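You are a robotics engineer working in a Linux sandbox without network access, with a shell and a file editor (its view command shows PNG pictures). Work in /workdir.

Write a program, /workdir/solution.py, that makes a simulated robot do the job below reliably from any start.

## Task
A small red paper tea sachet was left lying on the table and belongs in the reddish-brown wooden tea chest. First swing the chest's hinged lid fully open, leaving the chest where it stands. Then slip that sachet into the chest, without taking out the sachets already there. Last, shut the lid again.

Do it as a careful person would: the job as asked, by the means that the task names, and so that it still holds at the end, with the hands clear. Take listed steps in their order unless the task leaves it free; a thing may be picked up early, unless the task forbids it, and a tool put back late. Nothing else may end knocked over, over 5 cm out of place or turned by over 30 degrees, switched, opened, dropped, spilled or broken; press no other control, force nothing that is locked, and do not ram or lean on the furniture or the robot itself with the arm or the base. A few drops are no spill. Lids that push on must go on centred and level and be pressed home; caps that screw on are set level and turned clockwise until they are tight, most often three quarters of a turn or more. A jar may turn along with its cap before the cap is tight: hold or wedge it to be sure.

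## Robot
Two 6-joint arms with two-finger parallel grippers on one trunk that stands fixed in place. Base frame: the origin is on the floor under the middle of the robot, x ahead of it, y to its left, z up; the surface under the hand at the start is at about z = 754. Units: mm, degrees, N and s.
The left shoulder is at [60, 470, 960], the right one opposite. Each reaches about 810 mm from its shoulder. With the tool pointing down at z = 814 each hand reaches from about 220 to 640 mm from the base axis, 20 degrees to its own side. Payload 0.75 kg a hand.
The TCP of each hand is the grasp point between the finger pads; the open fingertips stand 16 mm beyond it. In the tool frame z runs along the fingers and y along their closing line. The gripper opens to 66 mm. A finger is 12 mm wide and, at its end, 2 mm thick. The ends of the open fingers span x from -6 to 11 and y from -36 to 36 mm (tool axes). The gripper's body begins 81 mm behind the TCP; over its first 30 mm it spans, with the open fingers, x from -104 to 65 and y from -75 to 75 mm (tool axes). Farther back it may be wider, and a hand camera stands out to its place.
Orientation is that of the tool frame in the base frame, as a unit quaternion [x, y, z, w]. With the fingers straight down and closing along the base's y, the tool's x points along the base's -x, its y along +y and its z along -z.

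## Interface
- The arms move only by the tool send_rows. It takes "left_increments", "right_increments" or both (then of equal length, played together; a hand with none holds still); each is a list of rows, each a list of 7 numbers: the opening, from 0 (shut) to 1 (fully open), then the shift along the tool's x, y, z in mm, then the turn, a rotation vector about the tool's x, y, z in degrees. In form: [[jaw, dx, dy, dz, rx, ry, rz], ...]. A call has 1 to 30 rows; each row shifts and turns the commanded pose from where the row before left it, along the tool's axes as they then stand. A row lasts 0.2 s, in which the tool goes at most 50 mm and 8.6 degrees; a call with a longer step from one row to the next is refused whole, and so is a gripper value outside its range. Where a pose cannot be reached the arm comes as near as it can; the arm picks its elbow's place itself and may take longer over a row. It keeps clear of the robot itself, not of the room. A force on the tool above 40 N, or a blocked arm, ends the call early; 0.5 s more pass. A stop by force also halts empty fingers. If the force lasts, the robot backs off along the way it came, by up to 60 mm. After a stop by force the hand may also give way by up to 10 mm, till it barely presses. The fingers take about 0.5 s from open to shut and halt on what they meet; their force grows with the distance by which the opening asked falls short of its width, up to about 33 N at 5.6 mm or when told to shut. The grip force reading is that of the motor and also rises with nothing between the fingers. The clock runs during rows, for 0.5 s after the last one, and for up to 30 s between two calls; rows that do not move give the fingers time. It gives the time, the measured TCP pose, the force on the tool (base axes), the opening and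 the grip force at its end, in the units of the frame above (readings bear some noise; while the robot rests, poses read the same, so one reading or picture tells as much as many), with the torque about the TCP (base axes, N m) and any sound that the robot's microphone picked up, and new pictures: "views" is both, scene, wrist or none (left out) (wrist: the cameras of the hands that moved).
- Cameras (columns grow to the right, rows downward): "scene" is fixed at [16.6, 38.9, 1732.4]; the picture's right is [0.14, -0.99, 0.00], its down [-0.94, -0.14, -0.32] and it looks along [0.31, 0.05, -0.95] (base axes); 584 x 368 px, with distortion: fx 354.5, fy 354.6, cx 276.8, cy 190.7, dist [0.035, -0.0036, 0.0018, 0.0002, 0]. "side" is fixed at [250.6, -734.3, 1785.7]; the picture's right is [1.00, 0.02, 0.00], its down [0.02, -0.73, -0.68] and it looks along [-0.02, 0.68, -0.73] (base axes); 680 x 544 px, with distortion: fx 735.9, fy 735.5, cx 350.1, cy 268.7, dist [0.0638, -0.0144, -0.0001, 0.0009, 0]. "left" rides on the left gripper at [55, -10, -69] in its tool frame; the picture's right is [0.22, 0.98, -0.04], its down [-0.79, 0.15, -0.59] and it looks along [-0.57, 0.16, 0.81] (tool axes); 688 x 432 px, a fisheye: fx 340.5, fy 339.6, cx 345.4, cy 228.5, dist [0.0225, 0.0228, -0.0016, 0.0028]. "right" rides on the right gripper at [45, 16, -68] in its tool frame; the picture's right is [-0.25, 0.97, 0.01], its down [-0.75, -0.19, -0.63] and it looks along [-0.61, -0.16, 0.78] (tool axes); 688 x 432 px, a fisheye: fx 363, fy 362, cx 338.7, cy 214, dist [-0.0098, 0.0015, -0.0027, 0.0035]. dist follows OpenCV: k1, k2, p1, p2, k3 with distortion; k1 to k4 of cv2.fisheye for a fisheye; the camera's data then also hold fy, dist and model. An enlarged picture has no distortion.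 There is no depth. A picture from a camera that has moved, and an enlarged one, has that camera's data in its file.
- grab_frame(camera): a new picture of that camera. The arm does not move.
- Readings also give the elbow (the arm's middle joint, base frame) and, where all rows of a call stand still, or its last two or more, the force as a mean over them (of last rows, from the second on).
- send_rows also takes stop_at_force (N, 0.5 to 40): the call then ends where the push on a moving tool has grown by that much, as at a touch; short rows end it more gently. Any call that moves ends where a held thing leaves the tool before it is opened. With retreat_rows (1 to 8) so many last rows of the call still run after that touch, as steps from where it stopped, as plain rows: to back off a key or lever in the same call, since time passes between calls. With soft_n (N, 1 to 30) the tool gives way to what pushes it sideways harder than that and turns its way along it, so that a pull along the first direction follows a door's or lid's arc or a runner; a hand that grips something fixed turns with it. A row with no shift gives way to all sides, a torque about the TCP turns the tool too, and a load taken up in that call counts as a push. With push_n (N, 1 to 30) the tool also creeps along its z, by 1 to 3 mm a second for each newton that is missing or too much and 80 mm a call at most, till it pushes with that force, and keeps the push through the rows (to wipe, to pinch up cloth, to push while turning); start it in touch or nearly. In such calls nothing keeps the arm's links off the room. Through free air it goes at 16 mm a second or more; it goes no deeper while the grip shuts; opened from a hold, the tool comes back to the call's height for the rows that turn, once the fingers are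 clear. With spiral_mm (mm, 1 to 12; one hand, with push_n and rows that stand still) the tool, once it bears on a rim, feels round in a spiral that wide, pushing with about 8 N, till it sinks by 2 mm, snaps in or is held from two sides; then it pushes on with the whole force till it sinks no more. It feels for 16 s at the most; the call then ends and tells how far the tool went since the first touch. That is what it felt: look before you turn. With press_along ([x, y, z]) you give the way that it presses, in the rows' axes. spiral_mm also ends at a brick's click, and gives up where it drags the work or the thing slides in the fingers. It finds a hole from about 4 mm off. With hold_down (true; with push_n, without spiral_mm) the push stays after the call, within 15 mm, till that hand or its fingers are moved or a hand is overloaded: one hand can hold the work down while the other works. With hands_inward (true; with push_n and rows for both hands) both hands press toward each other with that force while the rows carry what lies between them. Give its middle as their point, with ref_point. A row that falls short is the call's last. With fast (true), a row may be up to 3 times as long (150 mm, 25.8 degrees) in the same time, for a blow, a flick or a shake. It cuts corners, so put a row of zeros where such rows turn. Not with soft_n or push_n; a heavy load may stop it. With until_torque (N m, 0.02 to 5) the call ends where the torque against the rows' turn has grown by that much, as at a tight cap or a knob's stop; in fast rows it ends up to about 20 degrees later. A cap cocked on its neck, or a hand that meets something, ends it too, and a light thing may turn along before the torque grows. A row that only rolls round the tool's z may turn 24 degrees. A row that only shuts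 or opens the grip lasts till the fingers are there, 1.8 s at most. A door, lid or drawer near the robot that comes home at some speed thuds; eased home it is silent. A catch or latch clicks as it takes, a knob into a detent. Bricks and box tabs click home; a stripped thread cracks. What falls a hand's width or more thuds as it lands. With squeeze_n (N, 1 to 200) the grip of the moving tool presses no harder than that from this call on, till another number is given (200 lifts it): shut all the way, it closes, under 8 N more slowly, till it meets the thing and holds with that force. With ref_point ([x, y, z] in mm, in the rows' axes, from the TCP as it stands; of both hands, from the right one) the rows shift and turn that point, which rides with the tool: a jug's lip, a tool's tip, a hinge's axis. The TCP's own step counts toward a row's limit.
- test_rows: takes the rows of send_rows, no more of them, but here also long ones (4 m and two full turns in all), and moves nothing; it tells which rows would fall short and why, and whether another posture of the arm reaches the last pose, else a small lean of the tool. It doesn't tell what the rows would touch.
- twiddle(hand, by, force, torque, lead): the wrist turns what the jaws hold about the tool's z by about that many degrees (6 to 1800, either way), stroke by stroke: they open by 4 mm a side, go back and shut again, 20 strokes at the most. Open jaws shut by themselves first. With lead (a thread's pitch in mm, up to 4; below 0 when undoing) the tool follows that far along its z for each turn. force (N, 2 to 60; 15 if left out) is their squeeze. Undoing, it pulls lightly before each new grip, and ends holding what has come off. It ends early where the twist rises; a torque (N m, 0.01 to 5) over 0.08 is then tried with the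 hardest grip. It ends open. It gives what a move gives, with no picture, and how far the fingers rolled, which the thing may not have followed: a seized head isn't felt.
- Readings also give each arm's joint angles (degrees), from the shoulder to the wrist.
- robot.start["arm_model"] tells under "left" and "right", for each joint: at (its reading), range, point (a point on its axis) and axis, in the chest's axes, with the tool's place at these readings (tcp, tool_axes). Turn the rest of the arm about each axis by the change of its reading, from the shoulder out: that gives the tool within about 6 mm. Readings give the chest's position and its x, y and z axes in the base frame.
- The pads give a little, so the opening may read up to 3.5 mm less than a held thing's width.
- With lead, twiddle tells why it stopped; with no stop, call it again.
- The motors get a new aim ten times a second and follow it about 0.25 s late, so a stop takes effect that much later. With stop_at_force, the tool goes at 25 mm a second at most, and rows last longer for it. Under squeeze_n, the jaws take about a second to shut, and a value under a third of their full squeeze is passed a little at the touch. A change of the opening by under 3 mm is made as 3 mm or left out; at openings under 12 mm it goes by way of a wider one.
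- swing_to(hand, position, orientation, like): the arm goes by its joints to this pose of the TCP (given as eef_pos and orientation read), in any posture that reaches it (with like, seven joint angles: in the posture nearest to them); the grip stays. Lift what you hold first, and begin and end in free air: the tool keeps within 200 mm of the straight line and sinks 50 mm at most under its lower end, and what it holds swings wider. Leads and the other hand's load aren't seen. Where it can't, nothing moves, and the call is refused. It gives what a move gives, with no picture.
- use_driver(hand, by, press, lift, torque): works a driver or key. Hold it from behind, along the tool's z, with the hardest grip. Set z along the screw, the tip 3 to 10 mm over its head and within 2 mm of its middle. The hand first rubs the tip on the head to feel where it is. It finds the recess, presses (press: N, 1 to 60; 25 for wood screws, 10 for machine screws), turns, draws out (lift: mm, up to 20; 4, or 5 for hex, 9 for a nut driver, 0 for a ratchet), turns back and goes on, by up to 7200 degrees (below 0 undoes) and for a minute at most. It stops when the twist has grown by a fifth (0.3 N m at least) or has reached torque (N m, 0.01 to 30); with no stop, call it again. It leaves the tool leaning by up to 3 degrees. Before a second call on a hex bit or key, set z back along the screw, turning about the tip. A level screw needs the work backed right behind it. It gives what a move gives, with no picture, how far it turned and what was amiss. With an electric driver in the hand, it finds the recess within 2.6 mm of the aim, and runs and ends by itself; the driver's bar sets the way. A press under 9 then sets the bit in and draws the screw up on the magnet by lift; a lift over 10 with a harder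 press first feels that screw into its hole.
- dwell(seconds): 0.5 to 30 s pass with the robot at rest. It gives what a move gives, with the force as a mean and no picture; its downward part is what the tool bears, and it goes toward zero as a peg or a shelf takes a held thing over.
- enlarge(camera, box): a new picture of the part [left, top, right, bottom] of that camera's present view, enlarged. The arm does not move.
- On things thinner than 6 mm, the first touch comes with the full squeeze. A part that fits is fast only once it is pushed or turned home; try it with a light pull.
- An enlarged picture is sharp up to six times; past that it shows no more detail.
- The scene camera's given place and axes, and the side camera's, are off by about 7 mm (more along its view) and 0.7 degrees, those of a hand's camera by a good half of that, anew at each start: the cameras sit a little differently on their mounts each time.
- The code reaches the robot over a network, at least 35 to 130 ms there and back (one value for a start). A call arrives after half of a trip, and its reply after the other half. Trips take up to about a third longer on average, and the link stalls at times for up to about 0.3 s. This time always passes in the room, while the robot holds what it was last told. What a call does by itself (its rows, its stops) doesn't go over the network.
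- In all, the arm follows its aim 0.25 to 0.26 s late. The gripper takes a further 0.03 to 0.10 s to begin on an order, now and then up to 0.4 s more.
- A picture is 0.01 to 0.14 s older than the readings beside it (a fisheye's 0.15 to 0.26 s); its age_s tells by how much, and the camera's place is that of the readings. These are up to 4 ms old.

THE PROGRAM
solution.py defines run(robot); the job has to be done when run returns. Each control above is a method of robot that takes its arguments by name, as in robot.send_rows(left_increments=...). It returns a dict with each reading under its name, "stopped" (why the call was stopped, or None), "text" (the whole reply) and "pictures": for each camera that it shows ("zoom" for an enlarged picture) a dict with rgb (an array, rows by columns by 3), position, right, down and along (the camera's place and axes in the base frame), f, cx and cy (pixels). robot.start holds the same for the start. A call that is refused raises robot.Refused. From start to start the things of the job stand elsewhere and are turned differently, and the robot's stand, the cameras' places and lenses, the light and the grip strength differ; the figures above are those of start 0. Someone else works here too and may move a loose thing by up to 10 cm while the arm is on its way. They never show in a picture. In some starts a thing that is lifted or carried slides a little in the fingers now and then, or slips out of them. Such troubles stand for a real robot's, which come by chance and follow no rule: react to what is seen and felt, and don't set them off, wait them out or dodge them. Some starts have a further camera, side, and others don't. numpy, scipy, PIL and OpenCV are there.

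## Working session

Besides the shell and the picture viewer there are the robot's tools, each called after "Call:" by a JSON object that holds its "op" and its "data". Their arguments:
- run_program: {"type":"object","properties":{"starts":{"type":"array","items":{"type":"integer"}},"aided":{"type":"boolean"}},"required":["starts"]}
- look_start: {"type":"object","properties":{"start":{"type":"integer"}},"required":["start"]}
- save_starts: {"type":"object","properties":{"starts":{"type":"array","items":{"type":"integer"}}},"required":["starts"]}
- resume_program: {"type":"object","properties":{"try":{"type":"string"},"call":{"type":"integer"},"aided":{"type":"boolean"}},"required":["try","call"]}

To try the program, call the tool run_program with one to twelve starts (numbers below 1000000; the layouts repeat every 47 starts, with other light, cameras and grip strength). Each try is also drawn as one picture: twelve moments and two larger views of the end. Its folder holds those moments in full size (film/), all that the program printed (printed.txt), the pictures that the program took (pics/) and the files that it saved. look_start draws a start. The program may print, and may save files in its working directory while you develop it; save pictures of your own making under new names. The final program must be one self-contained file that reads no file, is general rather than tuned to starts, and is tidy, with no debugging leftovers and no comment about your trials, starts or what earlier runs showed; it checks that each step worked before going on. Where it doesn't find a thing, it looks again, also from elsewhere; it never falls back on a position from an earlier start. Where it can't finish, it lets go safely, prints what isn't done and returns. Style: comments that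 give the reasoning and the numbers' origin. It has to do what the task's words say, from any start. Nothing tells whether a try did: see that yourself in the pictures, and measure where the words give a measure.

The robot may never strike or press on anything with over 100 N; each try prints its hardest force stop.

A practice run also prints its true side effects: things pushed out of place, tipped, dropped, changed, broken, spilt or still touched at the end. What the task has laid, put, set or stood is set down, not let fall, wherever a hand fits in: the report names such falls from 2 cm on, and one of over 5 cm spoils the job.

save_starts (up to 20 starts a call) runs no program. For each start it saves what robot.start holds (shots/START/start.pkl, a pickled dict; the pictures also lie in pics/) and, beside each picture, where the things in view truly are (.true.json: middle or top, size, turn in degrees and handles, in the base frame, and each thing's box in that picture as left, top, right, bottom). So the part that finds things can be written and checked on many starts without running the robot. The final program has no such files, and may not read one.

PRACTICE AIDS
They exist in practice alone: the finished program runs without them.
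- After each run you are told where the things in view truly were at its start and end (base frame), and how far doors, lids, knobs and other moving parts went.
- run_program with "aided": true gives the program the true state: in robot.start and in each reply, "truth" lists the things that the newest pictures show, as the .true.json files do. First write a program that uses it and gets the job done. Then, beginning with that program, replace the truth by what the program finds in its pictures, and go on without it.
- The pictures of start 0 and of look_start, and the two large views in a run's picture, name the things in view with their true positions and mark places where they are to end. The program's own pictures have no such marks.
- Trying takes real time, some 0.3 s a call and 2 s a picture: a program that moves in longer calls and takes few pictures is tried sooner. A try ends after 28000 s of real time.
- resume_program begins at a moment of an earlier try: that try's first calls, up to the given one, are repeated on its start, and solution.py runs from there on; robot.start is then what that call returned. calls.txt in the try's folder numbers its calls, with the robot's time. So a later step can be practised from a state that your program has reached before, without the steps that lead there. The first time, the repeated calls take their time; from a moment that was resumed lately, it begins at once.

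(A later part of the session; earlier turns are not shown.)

```bash
cd /workdir && wc -l src/* dev/*.py && cat src/a_geom.py src/b_fit.py
```

```text
  115 src/a_geom.py
  117 src/b_fit.py
  254 src/c_models.py
  215 src/d_arm.py
  196 src/e_job.py
  101 dev/base.py
   11 dev/build.py
   82 dev/chest2.py
   38 dev/data.py
   25 dev/dbg.py
  136 dev/e_job_holder.py
   53 dev/fing.py
   14 dev/mont.py
    6 dev/off.py
   13 dev/t_hand.py
    9 dev/t_plan.py
   14 dev/t_scene.py
   22 dev/t_scene_old.py
    7 dev/vis.py
 1428 total
from itertools import product

import cv2
import numpy as np
from scipy.spatial.transform import Rotation

# ------------------------------------------------------------------ geometry
# Poses are 4 x 4 matrices; lengths are in mm and angles in degrees.

UP = np.array([0.0, 0.0, 1.0])


def unit(v):
    v = np.asarray(v, float)
    return v / (np.linalg.norm(v, axis=-1, keepdims=True) + 1e-12)


def rot(axis, degrees):
    c, s = np.cos(np.radians(degrees)), np.sin(np.radians(degrees))
    return np.array({"x": [[1, 0, 0], [0, c, -s], [0, s, c]],
                     "y": [[c, 0, s], [0, 1, 0], [-s, 0, c]],
                     "z": [[c, -s, 0], [s, c, 0], [0, 0, 1]]}[axis])


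def from_rotvec(degrees):
    return cv2.Rodrigues(np.radians(np.asarray(degrees, float)))[0]


def to_rotvec(R):
    return Rotation.from_matrix(R).as_rotvec(degrees=True)


def pose(R=np.eye(3), position=(0, 0, 0)):
    T = np.eye(4)
    T[:3, :3], T[:3, 3] = R, position
    return T


def inverse(T):
    return pose(T[:3, :3].T, -T[:3, :3].T @ T[:3, 3])


def apply(T, points):
    return np.asarray(points, float) @ T[:3, :3].T + T[:3, 3]


def shifted(T, by):
    return pose(T[:3, :3], T[:3, 3] + by)


def nudged(T, change):
    """T shifted by change[:3] and turned about its origin by change[3:6]."""
    return pose(from_rotvec(change[3:6]) @ T[:3, :3], T[:3, 3] + change[:3])


def heading(v):
    return np.degrees(np.arctan2(v[1], v[0]))


def wrap(degrees, period=360):
    return (degrees + period / 2) % period - period / 2


def poses_between(A, B, step, turn=6.0):
    """Evenly spaced poses from A (left out) to B."""
    d, w = B[:3, 3] - A[:3, 3], to_rotvec(B[:3, :3] @ A[:3, :3].T)
    n = max(1, int(np.ceil(max(np.linalg.norm(d) / step, np.linalg.norm(w) / turn))))
    return [nudged(A, np.r_[d, w] * i / n) for i in range(1, n + 1)]


# ------------------------------------------------------------------ pictures

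class View:
    """A picture with its lens and its camera's pose."""

    def __init__(self, picture):
        self.rgb = np.asarray(picture["rgb"], np.float32)
        self.size = np.array(self.rgb.shape[1::-1])
        axes = np.column_stack([picture[k] for k in ("right", "down", "along")])
        self.pose = pose(Rotation.from_matrix(axes).as_matrix(), picture["position"])
        self.f = np.array([picture["f"], picture.get("fy", picture["f"])])
        self.centre = np.array([picture["cx"], picture["cy"]])
        self.fisheye = picture.get("model") == "fisheye"
        self.dist = np.r_[picture.get("dist", []), np.zeros(5)][:5]

    def lens(self, points):
        """Pixels of points given in the camera's frame."""
        xy, z, k = points[..., :2], points[..., 2:], self.dist
        if self.fisheye:
            t = np.arctan2(np.linalg.norm(xy, axis=-1, keepdims=True), z)
            t2 = np.minimum(t * t, 2.0)     # the polynomial only holds within the picture
            xy = unit(xy) * t * (1 + t2 * (k[0] + t2 * (k[1] + t2 * (k[2] + t2 * k[3]))))
        else:
            xy = xy / np.maximum(z, 1.0)
            if k.any():
                x, y = xy[..., :1], xy[..., 1:]
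                r2 = np.minimum(x * x + y * y, 2.0)
                xy = (xy * (1 + r2 * (k[0] + r2 * (k[1] + r2 * k[4])) + 2 * (k[2] * y + k[3] * x))
                      + r2 * k[[3, 2]])
        return xy * self.f + self.centre

    def project(self, points):
        """Pixels of points given in the base frame."""
        return self.lens(apply(inverse(self.pose), points))

    def shows(self, pixels, margin=2):
        return np.all((pixels >= margin) & (pixels <= self.size - 1 - margin), axis=-1)


def sample(image, pixels):
    """The image's values at pixels (rows x columns x 2), interpolated."""
    return cv2.remap(image, pixels.astype(np.float32), None, cv2.INTER_LINEAR,
                     borderMode=cv2.BORDER_REPLICATE)


from a_geom import *  #SRC
# -------------------------------------------------------------- edge fitting
# Everything is located by laying a wire model over a picture. A model is a function
# from its parameters to "ticks" in the camera's frame: an array N x 2 x 3 that holds
# points on the edges, each with a second point 1 mm further along its edge.

def ticks(a, b, spacing):
    a, b = np.asarray(a, float), np.asarray(b, float)
    n = max(2, int(round(np.linalg.norm(b - a) / spacing)))
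    points = a + (b - a) * ((np.arange(n) + 0.5) / n)[:, None]
    return np.stack([points, points + unit(b - a)], axis=1)


class Edges:
    """The edges of one picture, and the fitting of a model to them."""

    def __init__(self, view, image=None, faint=2.0):
        """Without an image, all colour edges count. With one (a single channel), only those
        that have the higher value to the right of the tick. faint: half-weight gradient."""
        self.view, self.faint, self.signed = view, faint, image is not None
        if image is None:
            image = 100 * np.log(view.rgb + 30)     # edges in shade then count like lit ones
        image = cv2.GaussianBlur(image.astype(np.float32), (0, 0), 1.0)
        self.gx, self.gy = (cv2.Sobel(image, cv2.CV_32F, *d, scale=1 / 8) for d in ((1, 0), (0, 1)))
        self.hidden = np.zeros(view.rgb.shape[:2], np.float32)

    def _across(self, model, x, reach):
        """Pixels and normals of the ticks, and the edges found across each of them."""
        ends = self.view.lens(model(x))
        at, along = ends[:, 0], unit(ends[:, 1] - ends[:, 0])
        normal = along[:, ::-1] * [-1, 1]
        steps = np.arange(-reach - 1, reach + 2)
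        pixels = at[:, None] + steps[:, None] * normal[:, None]
        gx, gy = (np.atleast_3d(sample(g, pixels)) for g in (self.gx, self.gy))
        nx, ny = normal[:, :1, None], normal[:, 1:, None]
        rise = gx * nx + gy * ny
        rise = rise[..., 0] if self.signed else np.linalg.norm(rise, axis=2)
        askew = np.linalg.norm(gy * nx - gx * ny, axis=2)[:, 1:-1]
        before, here, after = rise[:, :-2], rise[:, 1:-1], rise[:, 2:]
        seen = (self.view.shows(pixels) & (sample(self.hidden, pixels) == 0))[:, 1:-1]
        strength = np.maximum(here - 2 * askew, 0) * ((here > before) & (here >= after) & seen)
        place = steps[1:-1] + np.clip((after - before) / (2 * (2 * here - before - after) + 1e-6), -1, 1)
        return at, normal, place, strength ** 2 / (strength ** 2 + self.faint ** 2), seen[:, reach]

    def _slopes(self, model, x, sigma, at, normal):
        """How far each tick moves across its edge, in pixels for one sigma of each parameter."""
        return np.column_stack([np.sum((self.view.lens(model(x + d * 0.01)[:, 0]) - at) * normal, 1) * 100
                                for d in np.diag(sigma)])

    def support(self, model, x, within=1.5):
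        """For each tick, how well an edge bears it out (0 to 1), and whether it is in view."""
        _, _, place, weight, seen = self._across(model, x, int(2 * within) + 1)
        return np.max(weight * np.exp(-0.5 * (place / within) ** 2), axis=1), seen

    def share(self, model, x):
        """The share of the ticks in view that lie on an edge; small if few are in view."""
        borne, seen = self.support(model, x)
        return borne[seen].sum() / max(seen.sum(), 0.3 * len(seen))

    def refine(self, model, x, mean, sigma, widths=(5, 3, 2, 1.5, 1.2)):
        """Pulls the model onto the edges near it; mean and sigma say what was known before."""
        x = np.array(x, float)
        for width in widths:
            at, normal, place, weight, _ = self._across(model, x, int(3 * width) + 1)
            J = self._slopes(model, x, sigma, at, normal)
            step = np.zeros(len(x))
            for _ in range(5):
                pull = weight * np.exp(-0.5 * ((place - (J @ step)[:, None]) / width) ** 2)
                # 0.15 stands for "no edge here". Neighbouring ticks share their errors,
                # so each counts as a measurement of only 2 px (a weight of 1/4).
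                pull /= 4 * (pull.sum(1, keepdims=True) + 0.15)
                step = np.linalg.solve((J.T * pull.sum(1)) @ J + np.eye(len(x)),
                                       J.T @ (pull * place).sum(1) - (x - mean) / sigma)
            x += step * sigma
        return x

    def guesses(self, model, mean, sigma, count, reach=90):
        """Distinct parameter sets near which the model meets many edges. Random draws are
        improved step by step against a table of the edges across each tick."""
        at, normal, _, weight, _ = self._across(model, mean, reach)
        J = self._slopes(model, mean, sigma, at, normal).astype(np.float32)
        rows = np.arange(len(J)) * (2 * reach + 1) + reach
        stride = np.linalg.cholesky(np.linalg.inv(J.T @ J / len(J) + 25 * np.eye(len(mean))))
        random = np.random.default_rng(0)
        draws = random.normal(size=(6000, len(mean))) * 1.2
        for width, keep in ((8, 1200), (4, 400), (2, 200)):
            table = cv2.GaussianBlur(weight.astype(np.float32), (6 * width + 1, 1), width)
            table = np.minimum(table * width * 2.5, 1)
            # Cluttered parts of the picture have edges everywhere and so prove less.
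            table = (table - 0.5 * cv2.blur(table, (41, 1))).ravel()

            def worth(d):
                moved = np.clip(np.rint(d.astype(np.float32) @ J.T), -reach, reach).astype(int)
                return table[moved + rows].sum(1) - (d ** 2).sum(1)

            draws = draws[np.argsort(-worth(draws))[:keep]]
            value = worth(draws)
            for _ in range(12):
                trial = draws + random.normal(size=draws.shape) @ stride.T * width * 0.45
                trial_value = worth(trial)
                better = trial_value > value
                draws[better], value[better] = trial[better], trial_value[better]
        chosen = []
        for d in draws[np.argsort(-value)]:
            if len(chosen) < count and all(np.sqrt(np.mean((J @ (d - c)) ** 2)) > 4 for c in chosen):
                chosen.append(d)
        return [mean + d * sigma for d in chosen]

    def fit(self, model, mean, sigma, tries=8):
        """The best parameters, and their share."""
        mean, sigma = np.asarray(mean, float), np.asarray(sigma, float)
        starts = [mean] + (self.guesses(model, mean, sigma, tries) if tries else [])
        best = max((self.refine(model, x, mean, sigma) for x in starts),
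                   key=lambda x: self.support(model, x)[0].sum() - np.sum(((x - mean) / sigma) ** 2))
        return best, self.share(model, best)
```

```bash
cd /workdir && cat src/c_models.py
```

```text
from b_fit import *  #SRC
# -------------------------------------------------------------------- shapes
# Proportions were measured on enlarged pictures. The chest and the sachet vary in size,
# so each carries a scale that is fitted anew.

JAWS = 66.0                         # the full opening
TIP = np.array([3.5, 0.0, 16.4])    # between the fingers' ends, in the tool frame
TABLE_Z = 750.0                     # only a first guess: the hand camera and touch do the rest
PLATFORM = ((-400, -700, 780), (175, 700, 833))     # the robot's own plate, as test_rows guards it


def finger_point(opening, side, x, back, out=0.0):
    """A point `back` mm behind a finger's end and `out` mm off its slanting inner face."""
    return x, side * (opening / 2 + 0.093 * back + out), TIP[2] - back


def finger_ticks(opening):
    """The fingers' edges that face the hand camera: end, two flanks, window, outer ridge."""
    lines = [((8.4, 0), (-1.5, 0), 1), ((8.4, 0), (17.4, 45), 2), ((-1.5, 0), (-18.5, 50), 2),
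             ((2.5, 17.6), (7.5, 42.6), 2), ((2.5, 17.6), (-7.9, 47.6), 2),
             ((8.4, 0, 2), (17.4, 45, 17.5), 2)]
    return np.concatenate([ticks(finger_point(opening, side, *a), finger_point(opening, side, *b), gap)
                           for side in (-1, 1) for a, b, gap in lines])


def finger_outline(opening, side, backs):
    """The four corners of a finger's cross-section at each distance behind its end."""
    knots, backs = (0, 45, 70, 85), np.asarray(backs, float)
    return np.hstack([finger_point(opening, side, np.interp(backs, knots, xs), backs,
                                   np.interp(backs, knots, outs))
                      for xs in ((8.4, 17.4, 32, 32), (-1.5, -17, -25, -28))
                      for outs in ((0, 0, 0, 0), (2, 17.5, 27, 34))]).T


def hand_outline(opening, camera):
    """Points on the whole hand: fingers, rail, the block opposite the camera, camera, wrist."""
    fingers = [finger_outline(opening, side, np.linspace(0, 85, 9)) for side in (-1, 1)]
    rail = [(x, y, -81) for x in (-28, 32) for y in (-75, 0, 75)]
    rest = [(x, y, z) for x, z in ((-104, -81), (-104, -120), (65, -81), (65, -110), (35, -150), (35, -200))
            for y in (-25, 25)]
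    lens = camera + 10 * np.r_[np.eye(3), -np.eye(3)]
    return np.concatenate(fingers + [rail, rest, lens])


def box_distance(points, low, high):
    """Distance of points from a box, negative inside it."""
    over = np.maximum(np.subtract(low, points), np.subtract(points, high))
    return np.linalg.norm(np.maximum(over, 0), axis=-1) + np.minimum(over.max(-1), 0)


def behind(points, eye, boxes):
    """Which points the boxes hide. These are shrunk a little so as not to hide their own edges."""
    sight, hidden = eye - points + 1e-9, np.zeros(len(points), bool)
    for low, high in boxes:
        a, b = (np.add(low, 1) - points) / sight, (np.subtract(high, 1) - points) / sight
        hidden |= np.maximum(np.minimum(a, b).max(1), 0) < np.maximum(a, b).min(1)
    return hidden


def frame_ticks(x0, x1, y, z):
    corners = [(x0, -y, z), (x0, y, z), (x1, y, z), (x1, -y, z)]
    return [ticks(corners[i - 1], corners[i], 7) for i in range(4)]


def box_ticks(x0, x1, y, z0, z1):
    # The short uprights alone fix the place along the chest, so their ticks stand closer.
    return (frame_ticks(x0, x1, y, z0) + frame_ticks(x0, x1, y, z1)
            + [ticks((x, side * y, z0), (x, side * y, z1), 3) for x in (x0, x1) for side in (-1, 1)])


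def tray_boxes(x0, x1, z0, z1, panel):
    """The four 6 mm walls and the panel of the chest's base or lid."""
    return [((x0, -150, z0), (x0 + 6, 150, z1)), ((x1 - 6, -150, z0), (x1, 150, z1)),
            ((x0, -150, z0), (x1, -144, z1)), ((x0, 144, z0), (x1, 150, z1)),
            ((x0, -150, panel), (x1, 150, panel + 6))]


class Chest:
    """Own frame: origin under the middle, x from the knob to the hinge, z up. At scale 1 the
    base is 155 x 300 x 45 and the lid 36 high. The lid's frame has its origin on the hinge."""

    HINGE = (77.5, 0, 45)
    OPEN = 92.0                             # the hinge's stop
    KNOB = np.array([-167.0, 0, 15.3])      # middle of its head, in the lid's frame
    KNOB_RADII = np.array([3.4, 6.7, 6.7])
    SLOTS = (-109, -36, 36, 109)            # y of the front compartments, each 69 wide
    DIVIDER = np.array([-16.5, 0, 43])      # the edge that the sachets lean on
    FLOOR = 6.0
    BASE_TICKS = np.concatenate(
        box_ticks(-77.2, 77.2, 149.7, 0.5, 44.7) + [ticks((-77.7, -150, 16.3), (-77.7, 150, 16.3), 7)]
        + [ticks((-71, y + side, 43), (71, y + side, 43), 8) for y in (-72, 0, 72) for side in (-2, 2)]
        + [ticks((x, -144, z), (x, 144, z), 7) for x, z in ((-12.5, 43), (-16.5, 7))])
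    LID_TICKS = np.concatenate(box_ticks(-154.7, -0.3, 149.7, 0.3, 35.2) + frame_ticks(-149, -6, 144, 29))

    def __init__(self, T, scale, angle):
        self.T, self.scale, self.angle = T, scale, angle
        self.yaw = heading(T[:3, 0])

    def lid(self, angle=None):
        return pose(rot("y", self.angle if angle is None else angle), self.HINGE)

    def world(self, points):
        return apply(self.T, np.multiply(points, self.scale))

    def own(self, points):
        return apply(inverse(self.T), points) / self.scale

    def knob(self, angle=None):
        return self.world(apply(self.lid(angle), self.KNOB))

    def with_lid_at(self, angle):
        return Chest(self.T, self.scale, angle)

    def distance(self, points):
        """Of points from the base and the lid, the knob left aside."""
        own = self.own(points)
        on_lid = apply(inverse(self.lid()), own)
        return self.scale * np.minimum(box_distance(own, (-77.5, -150, -20), (77.5, 150, 45)),
                                       box_distance(on_lid, (-155, -150, 0), (0, 150, 36)))

    def edges_from(self, eye):
        """A function from the lid's angle to the ticks (own frame) that are seen from the eye."""
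        eye, to_lid = self.own(eye), inverse(self.lid())
        sight = unit((apply(to_lid, eye) - self.KNOB) / self.KNOB_RADII)
        across = unit(np.cross(sight, (0, 1, 0)))
        turn = np.linspace(0, 2 * np.pi, 40, endpoint=False)[:, None, None] + [[0], [0.1]]
        knob = self.KNOB + self.KNOB_RADII * (np.cos(turn) * across + np.sin(turn) * np.cross(sight, across))
        solid = tray_boxes(-77.5, 77.5, 0, 45, 0) + [((-55, -68, 6), (-8, 141, 62))]
        if self.angle < 3:
            solid = [((-77.5, -150, 0), (77.5, 150, 80))]

        def seen(points):
            return ~(behind(points, eye, solid)
                     | behind(apply(to_lid, points), apply(to_lid, eye), tray_boxes(-155, 0, 0, 36, 30)))

        base = self.BASE_TICKS[seen(self.BASE_TICKS[:, 0])]
        lid = np.concatenate([self.LID_TICKS, knob])
        lid = lid[seen(apply(self.lid(), lid[:, 0]))]
        return lambda angle: np.concatenate([base, apply(self.lid(angle), lid)])


class Sachet:
    """Own frame: origin in the middle, x along its length, y across its width, z up."""

    SIZE = np.array([68.0, 60.0, 5.0])
    ROUNDING = 1.5

    def __init__(self, T, scale):
        self.T, self.scale = T, scale
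        self.half = self.SIZE * scale / 2
        self.centre, self.yaw = T[:3, 3], heading(T[:3, 0])

    def corners(self, margin=0.0):
        signs = np.array([(1, 1, 0), (1, -1, 0), (-1, -1, 0), (-1, 1, 0)])
        return apply(self.T, signs * (self.half + margin))

    def outline_from(self, eye):
        """Ticks (own frame, scale 1) round its silhouette, clockwise as the eye sees them."""
        eye = apply(inverse(self.T), eye) / self.scale
        core, sides = self.SIZE / 2 - self.ROUNDING, []
        for out in np.array([(1, 0, 0), (0, 1, 0), (-1, 0, 0), (0, -1, 0)]):
            beyond = (eye - out * core) @ out
            middle = (out - UP * np.sign(beyond)) * core + self.ROUNDING * unit(out * eye[2] - UP * beyond)
            along = np.cross(out, UP) * (core - 2)
            sides.append(ticks(middle - along, middle + along, 1.5))
        return np.concatenate(sides)


# ------------------------------------------------------------ finding things

def redness(rgb):
    """About 0 on the white table and the grey robot, 0.2 to 0.9 on the wood and the sachet."""
    return (rgb[..., 0] - rgb[..., 1]) / (rgb[..., 0] + rgb[..., 1] + 20)


def level_grid(centre, radius, step):
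    x, y = np.meshgrid(*[np.arange(-radius, radius + 1, step)] * 2, indexing="ij")
    return np.dstack([x, y, 0 * x]) + centre


def red_rectangles(view, grid, size, full, count, ignore=None):
    """Places and yaws at which a red rectangle stands out from a paler rim, best first. The
    picture is redrawn from above onto the grid, so that sizes are in mm. Redness counts up to
    `full`. The rim tells it from the chairs, the size from the napkin."""
    step, pixels = grid[1, 0, 0] - grid[0, 0, 0], view.project(grid)
    rgb, shown = sample(view.rgb, pixels), view.shows(pixels)
    if not shown.any():
        return []
    white = np.median(rgb[shown & (rgb.min(2) >= np.percentile(rgb.min(2)[shown], 70))], 0) + 1
    rgb = rgb * white.mean() / white        # the table tells the colour cast
    red, tan = (np.clip(redness(rgb[..., ::channel]) / full, 0, 1) for channel in (1, 2))
    red[~shown], tan[~shown] = 0.2, 0.6
    if ignore is not None:
        red[ignore] = tan[ignore] = 0.1
    rim = min(size) / 5
    patch = level_grid(np.zeros(3), step * np.ceil((np.hypot(*size) / 2 + 1.5 * rim) / step), step)

    def mean(image, where):
        return cv2.filter2D(image, -1, where / where.sum(), borderType=cv2.BORDER_REPLICATE)

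    yaws, scores = np.arange(-90, 90, 7.5), []
    for yaw in yaws:
        outside = (np.abs(patch @ rot("z", yaw))[..., :2] - np.divide(size, 2)).max(2)
        scores.append(mean(red, outside < 0) - mean(tan, (outside > 0) & (outside < rim)))
    best, best_yaw, found = np.max(scores, 0), yaws[np.argmax(scores, 0)], []
    while len(found) < count and best.max() > 0.08:
        at = np.unravel_index(best.argmax(), best.shape)
        found.append(pose(rot("z", best_yaw[at]), grid[at]))
        best[np.linalg.norm(grid - grid[at], axis=2) < min(size) * 0.8] = 0
    return found


def fit_chest(edges, guess, angles, shift=12, turn=5, size=0.04):
    """The chest as a fixed camera sees it, and the share of its edges that are borne out. Which
    edges show depends on the lid, so the fit starts from each of the given angles. The other
    numbers say how far off the guess may be. Tilt takes up the camera's 0.7 degrees."""
    to_camera, eye = inverse(edges.view.pose), edges.view.pose[:3, 3]
    sigma, found = np.array([shift, shift, 0.01, 0.5, 0.5, turn, size, 3]), []
    for angle in angles:
        chest, x = Chest(guess.T, guess.scale, angle), None
        mean = np.array([0, 0, 0, 0, 0, 0, guess.scale, angle])
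        for _ in range(2):
            shape = chest.edges_from(eye)

            def model(x):
                return apply(to_camera @ nudged(guess.T, x), shape(x[7]) * x[6])

            x = edges.fit(model, mean, sigma, 4)[0] if x is None else edges.refine(model, x, mean, sigma)
            chest = Chest(pose(rot("z", guess.yaw + x[5]), guess.T[:3, 3] + x[:3]), x[6], max(x[7], 0))
        possible = x[7] > -2 and abs(x[6] - guess.scale) < 3.5 * size
        found.append((chest, edges.share(model, x) * possible))
    return max(found, key=lambda f: f[1])


def red_edges(view, sachet):
    """Edges into red, scaled by how red the sachet is in this light."""
    inside = view.project(apply(sachet.T, level_grid(np.zeros(3), 24, 4)))
    red = view.rgb[..., 0] - view.rgb[..., 1]
    return Edges(view, red * 100 / max(np.percentile(sample(red, inside), 75), 25), faint=5.0)


def fit_sachet(view, guess):
    """A sachet that lies level, and the share of its outline that is borne out. It is nearly
    square, so both ways round are tried."""
    edges, to_camera, found = red_edges(view, guess), inverse(view.pose), []
    for quarter in (0, 90):
        start = guess.T @ pose(rot("z", quarter))
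        shape = Sachet(start, guess.scale).outline_from(view.pose[:3, 3])
        x, share = edges.fit(lambda x: apply(to_camera @ nudged(start, x), shape * x[6]),
                             [0, 0, 0, 0, 0, 0, guess.scale], [4, 4, 0.01, 0.01, 0.01, 6, 0.03], 3)
        found.append((Sachet(nudged(start, x), x[6]), share))
    return max(found, key=lambda f: f[1])
```

```bash
cd /workdir && cat src/d_arm.py
```

```text
from c_models import *  #SRC
# ---------------------------------------------------------------------- arms

class Setback(Exception):
    """A step did not go as planned; the hands withdraw and the step is planned anew."""


def downward(yaw, pitch=0.0):
    """The tool pointing down with its camera looking along yaw, then swung forward by pitch."""
    return rot("z", yaw) @ rot("y", 180 - pitch)


def placing(R, tool_point, place):
    """The tool pose that puts a point of the tool frame at a place."""
    return pose(R, place - R @ tool_point)


def drawn_back(T, distance):
    return T @ pose(position=(0, 0, -distance))


class Arm:
    """One arm. Its methods take true poses, in the frame in which the things were found. How
    the readings differ from those is learnt anew from each picture of the hand camera."""

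    # Links and joint ranges as arm_model gives them (its third joint does not move).
    UPPER, CRANK, FORE, HAND = 305.9, 11.31, 300.0, 199.75
    LOW, HIGH = np.array([-175, -104, 2, -175, -105, -175]), np.array([175, 70, 178, 175, 126, 175])

    def __init__(self, robot, name):
        self.robot, self.name, self.reply = robot, name, robot.start
        self.side = 1 if name == "left" else -1
        self.shoulder = np.add(robot.start["chest position"], (60, 470 * self.side, 0))
        self.command, self.jaw = self.read(), min(self.opening, JAWS)
        self.way = np.zeros(6)          # which way each joint last turned, -1 to 1
        self.offset = np.zeros(3)       # true minus read position, base axes
        self.twist = np.eye(3)          # true against read orientation, tool axes
        self.camera, self.camera_share = None, 0.0

    @property
    def opening(self):
        return self.reply[self.name + "_opening"]

    @property
    def joints(self):
        return np.delete(self.reply[self.name + "_joint angles"], 2)

    def read(self):
        return pose(Rotation.from_quat(self.reply[self.name + "_orientation"]).as_matrix(),
                    self.reply[self.name + "_eef_pos"])

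    def tool(self):
        return shifted(self.read() @ pose(self.twist), self.offset)

    def as_read(self, T):
        return shifted(T @ pose(self.twist.T), -self.offset)

    def learn(self, T):
        """Takes T as where the tool truly is."""
        self.offset, self.twist = T[:3, 3] - self.read()[:3, 3], self.read()[:3, :3].T @ T[:3, :3]

    # ---- kinematics

    def forward(self, q):
        base = rot("z", -self.side * q[0])
        fore = base @ rot("y", q[1] + q[2])
        R = fore @ rot("z", -self.side * q[3]) @ rot("y", q[4]) @ rot("z", -self.side * q[5])
        return pose(R, self.shoulder + self.UPPER * (base @ rot("y", q[1] + self.CRANK))[:, 2]
                    + self.FORE * fore[:, 2] + self.HAND * R[:, 2])

    def wrist(self, T):
        return T[:3, 3] - self.HAND * T[:3, 2] - self.shoulder

    def posture(self, T, near=None):
        """Joint angles for T, elbow up; of the wrist's two ways, the one nearer to `near`."""
        w = self.wrist(T)
        d = np.linalg.norm(w)
        lean, above, below = np.degrees(np.arccos(np.clip(
            [w[2] / d, (self.UPPER ** 2 + d * d - self.FORE ** 2) / (2 * self.UPPER * d),
             (self.FORE ** 2 + d * d - self.UPPER ** 2) / (2 * self.FORE * d)], -1, 1)))
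        R = (rot("z", heading(w)) @ rot("y", lean + below)).T @ T[:3, :3]
        roll = 0 if near is None else -self.side * near[3]
        roll += wrap(heading(R[:, 2]) - roll, 180)
        R = rot("z", -roll) @ R
        return np.array([-self.side * heading(w), lean - above - self.CRANK, above + below + self.CRANK,
                         -self.side * roll, heading(R[[2, 0], 2]), -self.side * heading(R[1, [1, 0]])])

    def ease(self, T, opening=JAWS):
        """How much room the arm has at T, in mm or degrees, whichever limit is nearest: reach,
        joint ranges, a straight wrist (where its two roll joints whirl) or the robot's plate."""
        T = self.as_read(T)
        q = self.posture(T)
        return min(592 - np.linalg.norm(self.wrist(T)), *(q - self.LOW - 3), *(self.HIGH - 3 - q),
                   abs(q[4]) - 5, box_distance(apply(T, self.outline(opening)), *PLATFORM).min())

    def outline(self, opening):
        return hand_outline(opening, self.camera[:3, 3])

    # ---- moving

    def _rows(self, poses, jaws):
        rows, at = [], self.command
        for target, jaw in zip(poses, jaws):
            for T in poses_between(at, target, 48, 8.4):
                step, at = inverse(at) @ T, T
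                rows.append([jaw / JAWS, *step[:3, 3].tolist(), *to_rotvec(step[:3, :3]).tolist()])
        return rows

    def _send(self, rows, **options):
        for first in range(0, len(rows), 30):
            self.reply = self.robot.send_rows(**{self.name + "_increments": rows[first:first + 30]}, **options)
            if self.reply["stopped"] or "out of reach" in self.reply["text"]:
                self.command = self.read()      # the robot, too, goes on from where it got to
                log('STOP', self.reply["stopped"], [l for l in self.reply["text"].split("\n") if not l.startswith(("left_", "right_", "chest"))])  #DBG
                raise Setback(self.reply["stopped"] or "the arm fell short")

    def move(self, *targets, step=25, jaw=None, **options):
        """Through the targets in straight lines, at most `step` mm a row. Friction makes each
        joint trail its command, by an amount that depends on which way it turns (measured from
        the joint readings; the shoulder's grows with its lever), so the command leads by that."""
        self.jaw = self.jaw if jaw is None else float(jaw)
        at, q, led = self.tool(), self.posture(self.read(), self.joints), []
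        for target in targets:
            for T in poses_between(at, target, step):
                T = self.as_read(T)
                before, q = q, self.posture(T, q)
                self.way = np.clip(self.way + wrap(q - before) / 0.15, -1, 1)
                rising = np.array([0.17, -0.1, 0.25, 0.1, 0.25, 0.2])
                falling = np.array([-0.14, -np.hypot(*self.wrist(T)[:2]) / 190, -0.85, -0.45, -0.35, -0.12])
                led.append(self.forward(q + falling + (rising - falling) * (self.way + 1) / 2))
            at = target
        rows, self.command = self._rows(led, [self.jaw] * len(led)), led[-1]
        self._send(rows, **options)
        log('  move', self.name[0], self.reply['clock'], at[:3, 3], 'err', self.tool()[:3, 3] - at[:3, 3], to_rotvec(at[:3, :3].T @ self.tool()[:3, :3]), 'F', self.reply[self.name + '_wrist_force'], 'op', self.opening, 'q', self.joints.round())  #DBG

    def grip(self, opening, **options):
        self.jaw = float(opening)
        self._send([[self.jaw / JAWS, 0, 0, 0, 0, 0, 0]] * 3, **options)
        log('  grip', self.reply['clock'], opening, options, self.opening, self.reply[self.name + '_grasp_force'])  #DBG

    def swing(self, T):
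        """By the joints, through free air, so that the wrist never winds up against a stop."""
        T = self.as_read(T)
        self.reply = self.robot.swing_to(hand=self.name, position=T[:3, 3].tolist(),
                                         orientation=Rotation.from_matrix(T[:3, :3]).as_quat().tolist(),
                                         like=np.insert(self.posture(T), 2, 0).tolist())
        self.command = self.read() if self.reply["stopped"] else T
        log('  swing', self.name[0], self.reply['clock'], T[:3, 3], self.read()[:3, 3] - T[:3, 3], self.joints.round(), self.reply["stopped"])  #DBG
        if self.reply["stopped"]:
            raise Setback(self.reply["stopped"])

    def approach(self, first, *rest, jaw):
        """Swings to above the first pose, high enough to clear the open lid, and comes down."""
        self.swing(shifted(first, max(0, TABLE_Z + 270 - first[2, 3]) * UP))
        self.move(first, *rest, jaw=jaw)

    # ---- seeing

    def look(self):
        """A picture of the hand camera, posed where that camera truly is. Its mount is some
        3 mm off the given place; the fingers, which it always shows, tell by how much."""
        view = View(self.robot.grab_frame(camera=self.name)["pictures"][self.name])
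        if self.camera_share < 0.8:
            given, fingers = inverse(self.read()) @ view.pose, finger_ticks(self.opening)
            x, share = Edges(view).fit(lambda x: apply(inverse(nudged(given, x)), fingers),
                                       np.zeros(6), [4, 4, 4, 0.4, 0.4, 0.4])
            log('  camera', self.name, x, share)  #DBG
            if share >= self.camera_share:
                self.camera, self.camera_share = nudged(given, x * (share > 0.5)), share
        view.pose = self.tool() @ self.camera
        return view

    def finger_mask(self, view):
        """1 where the fingers hide the scene. The fisheye bends them, so they go in short pieces."""
        mask = np.zeros(view.rgb.shape[:2], np.float32)
        for side in (-1, 1):
            for back in range(0, 80, 8):
                piece = finger_outline(self.opening, side, (back, back + 8))
                pixels = np.clip(view.lens(apply(inverse(self.camera), piece)), -3000, 3000)
                cv2.fillConvexPoly(mask, cv2.convexHull(pixels.astype(np.int32)), 1)
        return cv2.dilate(mask, np.ones((7, 7)))

    def sight_chest(self, view, chest, angles, shift, turn):
        """Where the tool truly is, judged by the chest in its picture; the lid's angle; and the
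        share borne out. The fit starts from each of the angles; shift and turn say how far off
        the tool may be."""
        edges, tool, found = Edges(view), self.tool(), []
        edges.hidden = self.finger_mask(view)
        sigma = np.array([shift] * 3 + [turn] * 3 + [2.0])
        for angle in angles:
            x = mean = np.r_[np.zeros(6), angle]
            for search in (True, False):    # the second round knows better which edges are hidden
                shape = chest.with_lid_at(x[6]).edges_from((nudged(tool, x) @ self.camera)[:3, 3])

                def model(x):
                    return apply(inverse(nudged(tool, x) @ self.camera) @ chest.T, shape(x[6]) * chest.scale)

                x = edges.fit(model, mean, sigma)[0] if search else edges.refine(model, x, mean, sigma)
            share = edges.share(model, x)
            found.append((share - 0.003 * np.sum((x / sigma)[:6] ** 2), nudged(tool, x), x[6], share))
            found[-1] += (model(x),)  #DBG
        best = max(found, key=lambda f: f[0]); show('chest', edges, best[4]); found = [best[:4]]  #DBG
        return max(found, key=lambda f: f[0])[1:]

    def sight_sachet(self, view, sachet, shift, turn):
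        """Where the tool truly is, judged by the lying sachet, and the share borne out."""
        edges, tool = red_edges(view, sachet), self.tool()
        edges.hidden = self.finger_mask(view)
        shape = apply(sachet.T, sachet.outline_from(view.pose[:3, 3]) * sachet.scale)
        x, share = edges.fit(lambda x: apply(inverse(nudged(tool, x) @ self.camera), shape),
                             np.zeros(6), [shift] * 3 + [turn] * 3)
        show('sachet', edges, apply(inverse(nudged(tool, x) @ self.camera), shape))  #DBG
        return nudged(tool, x), share
```

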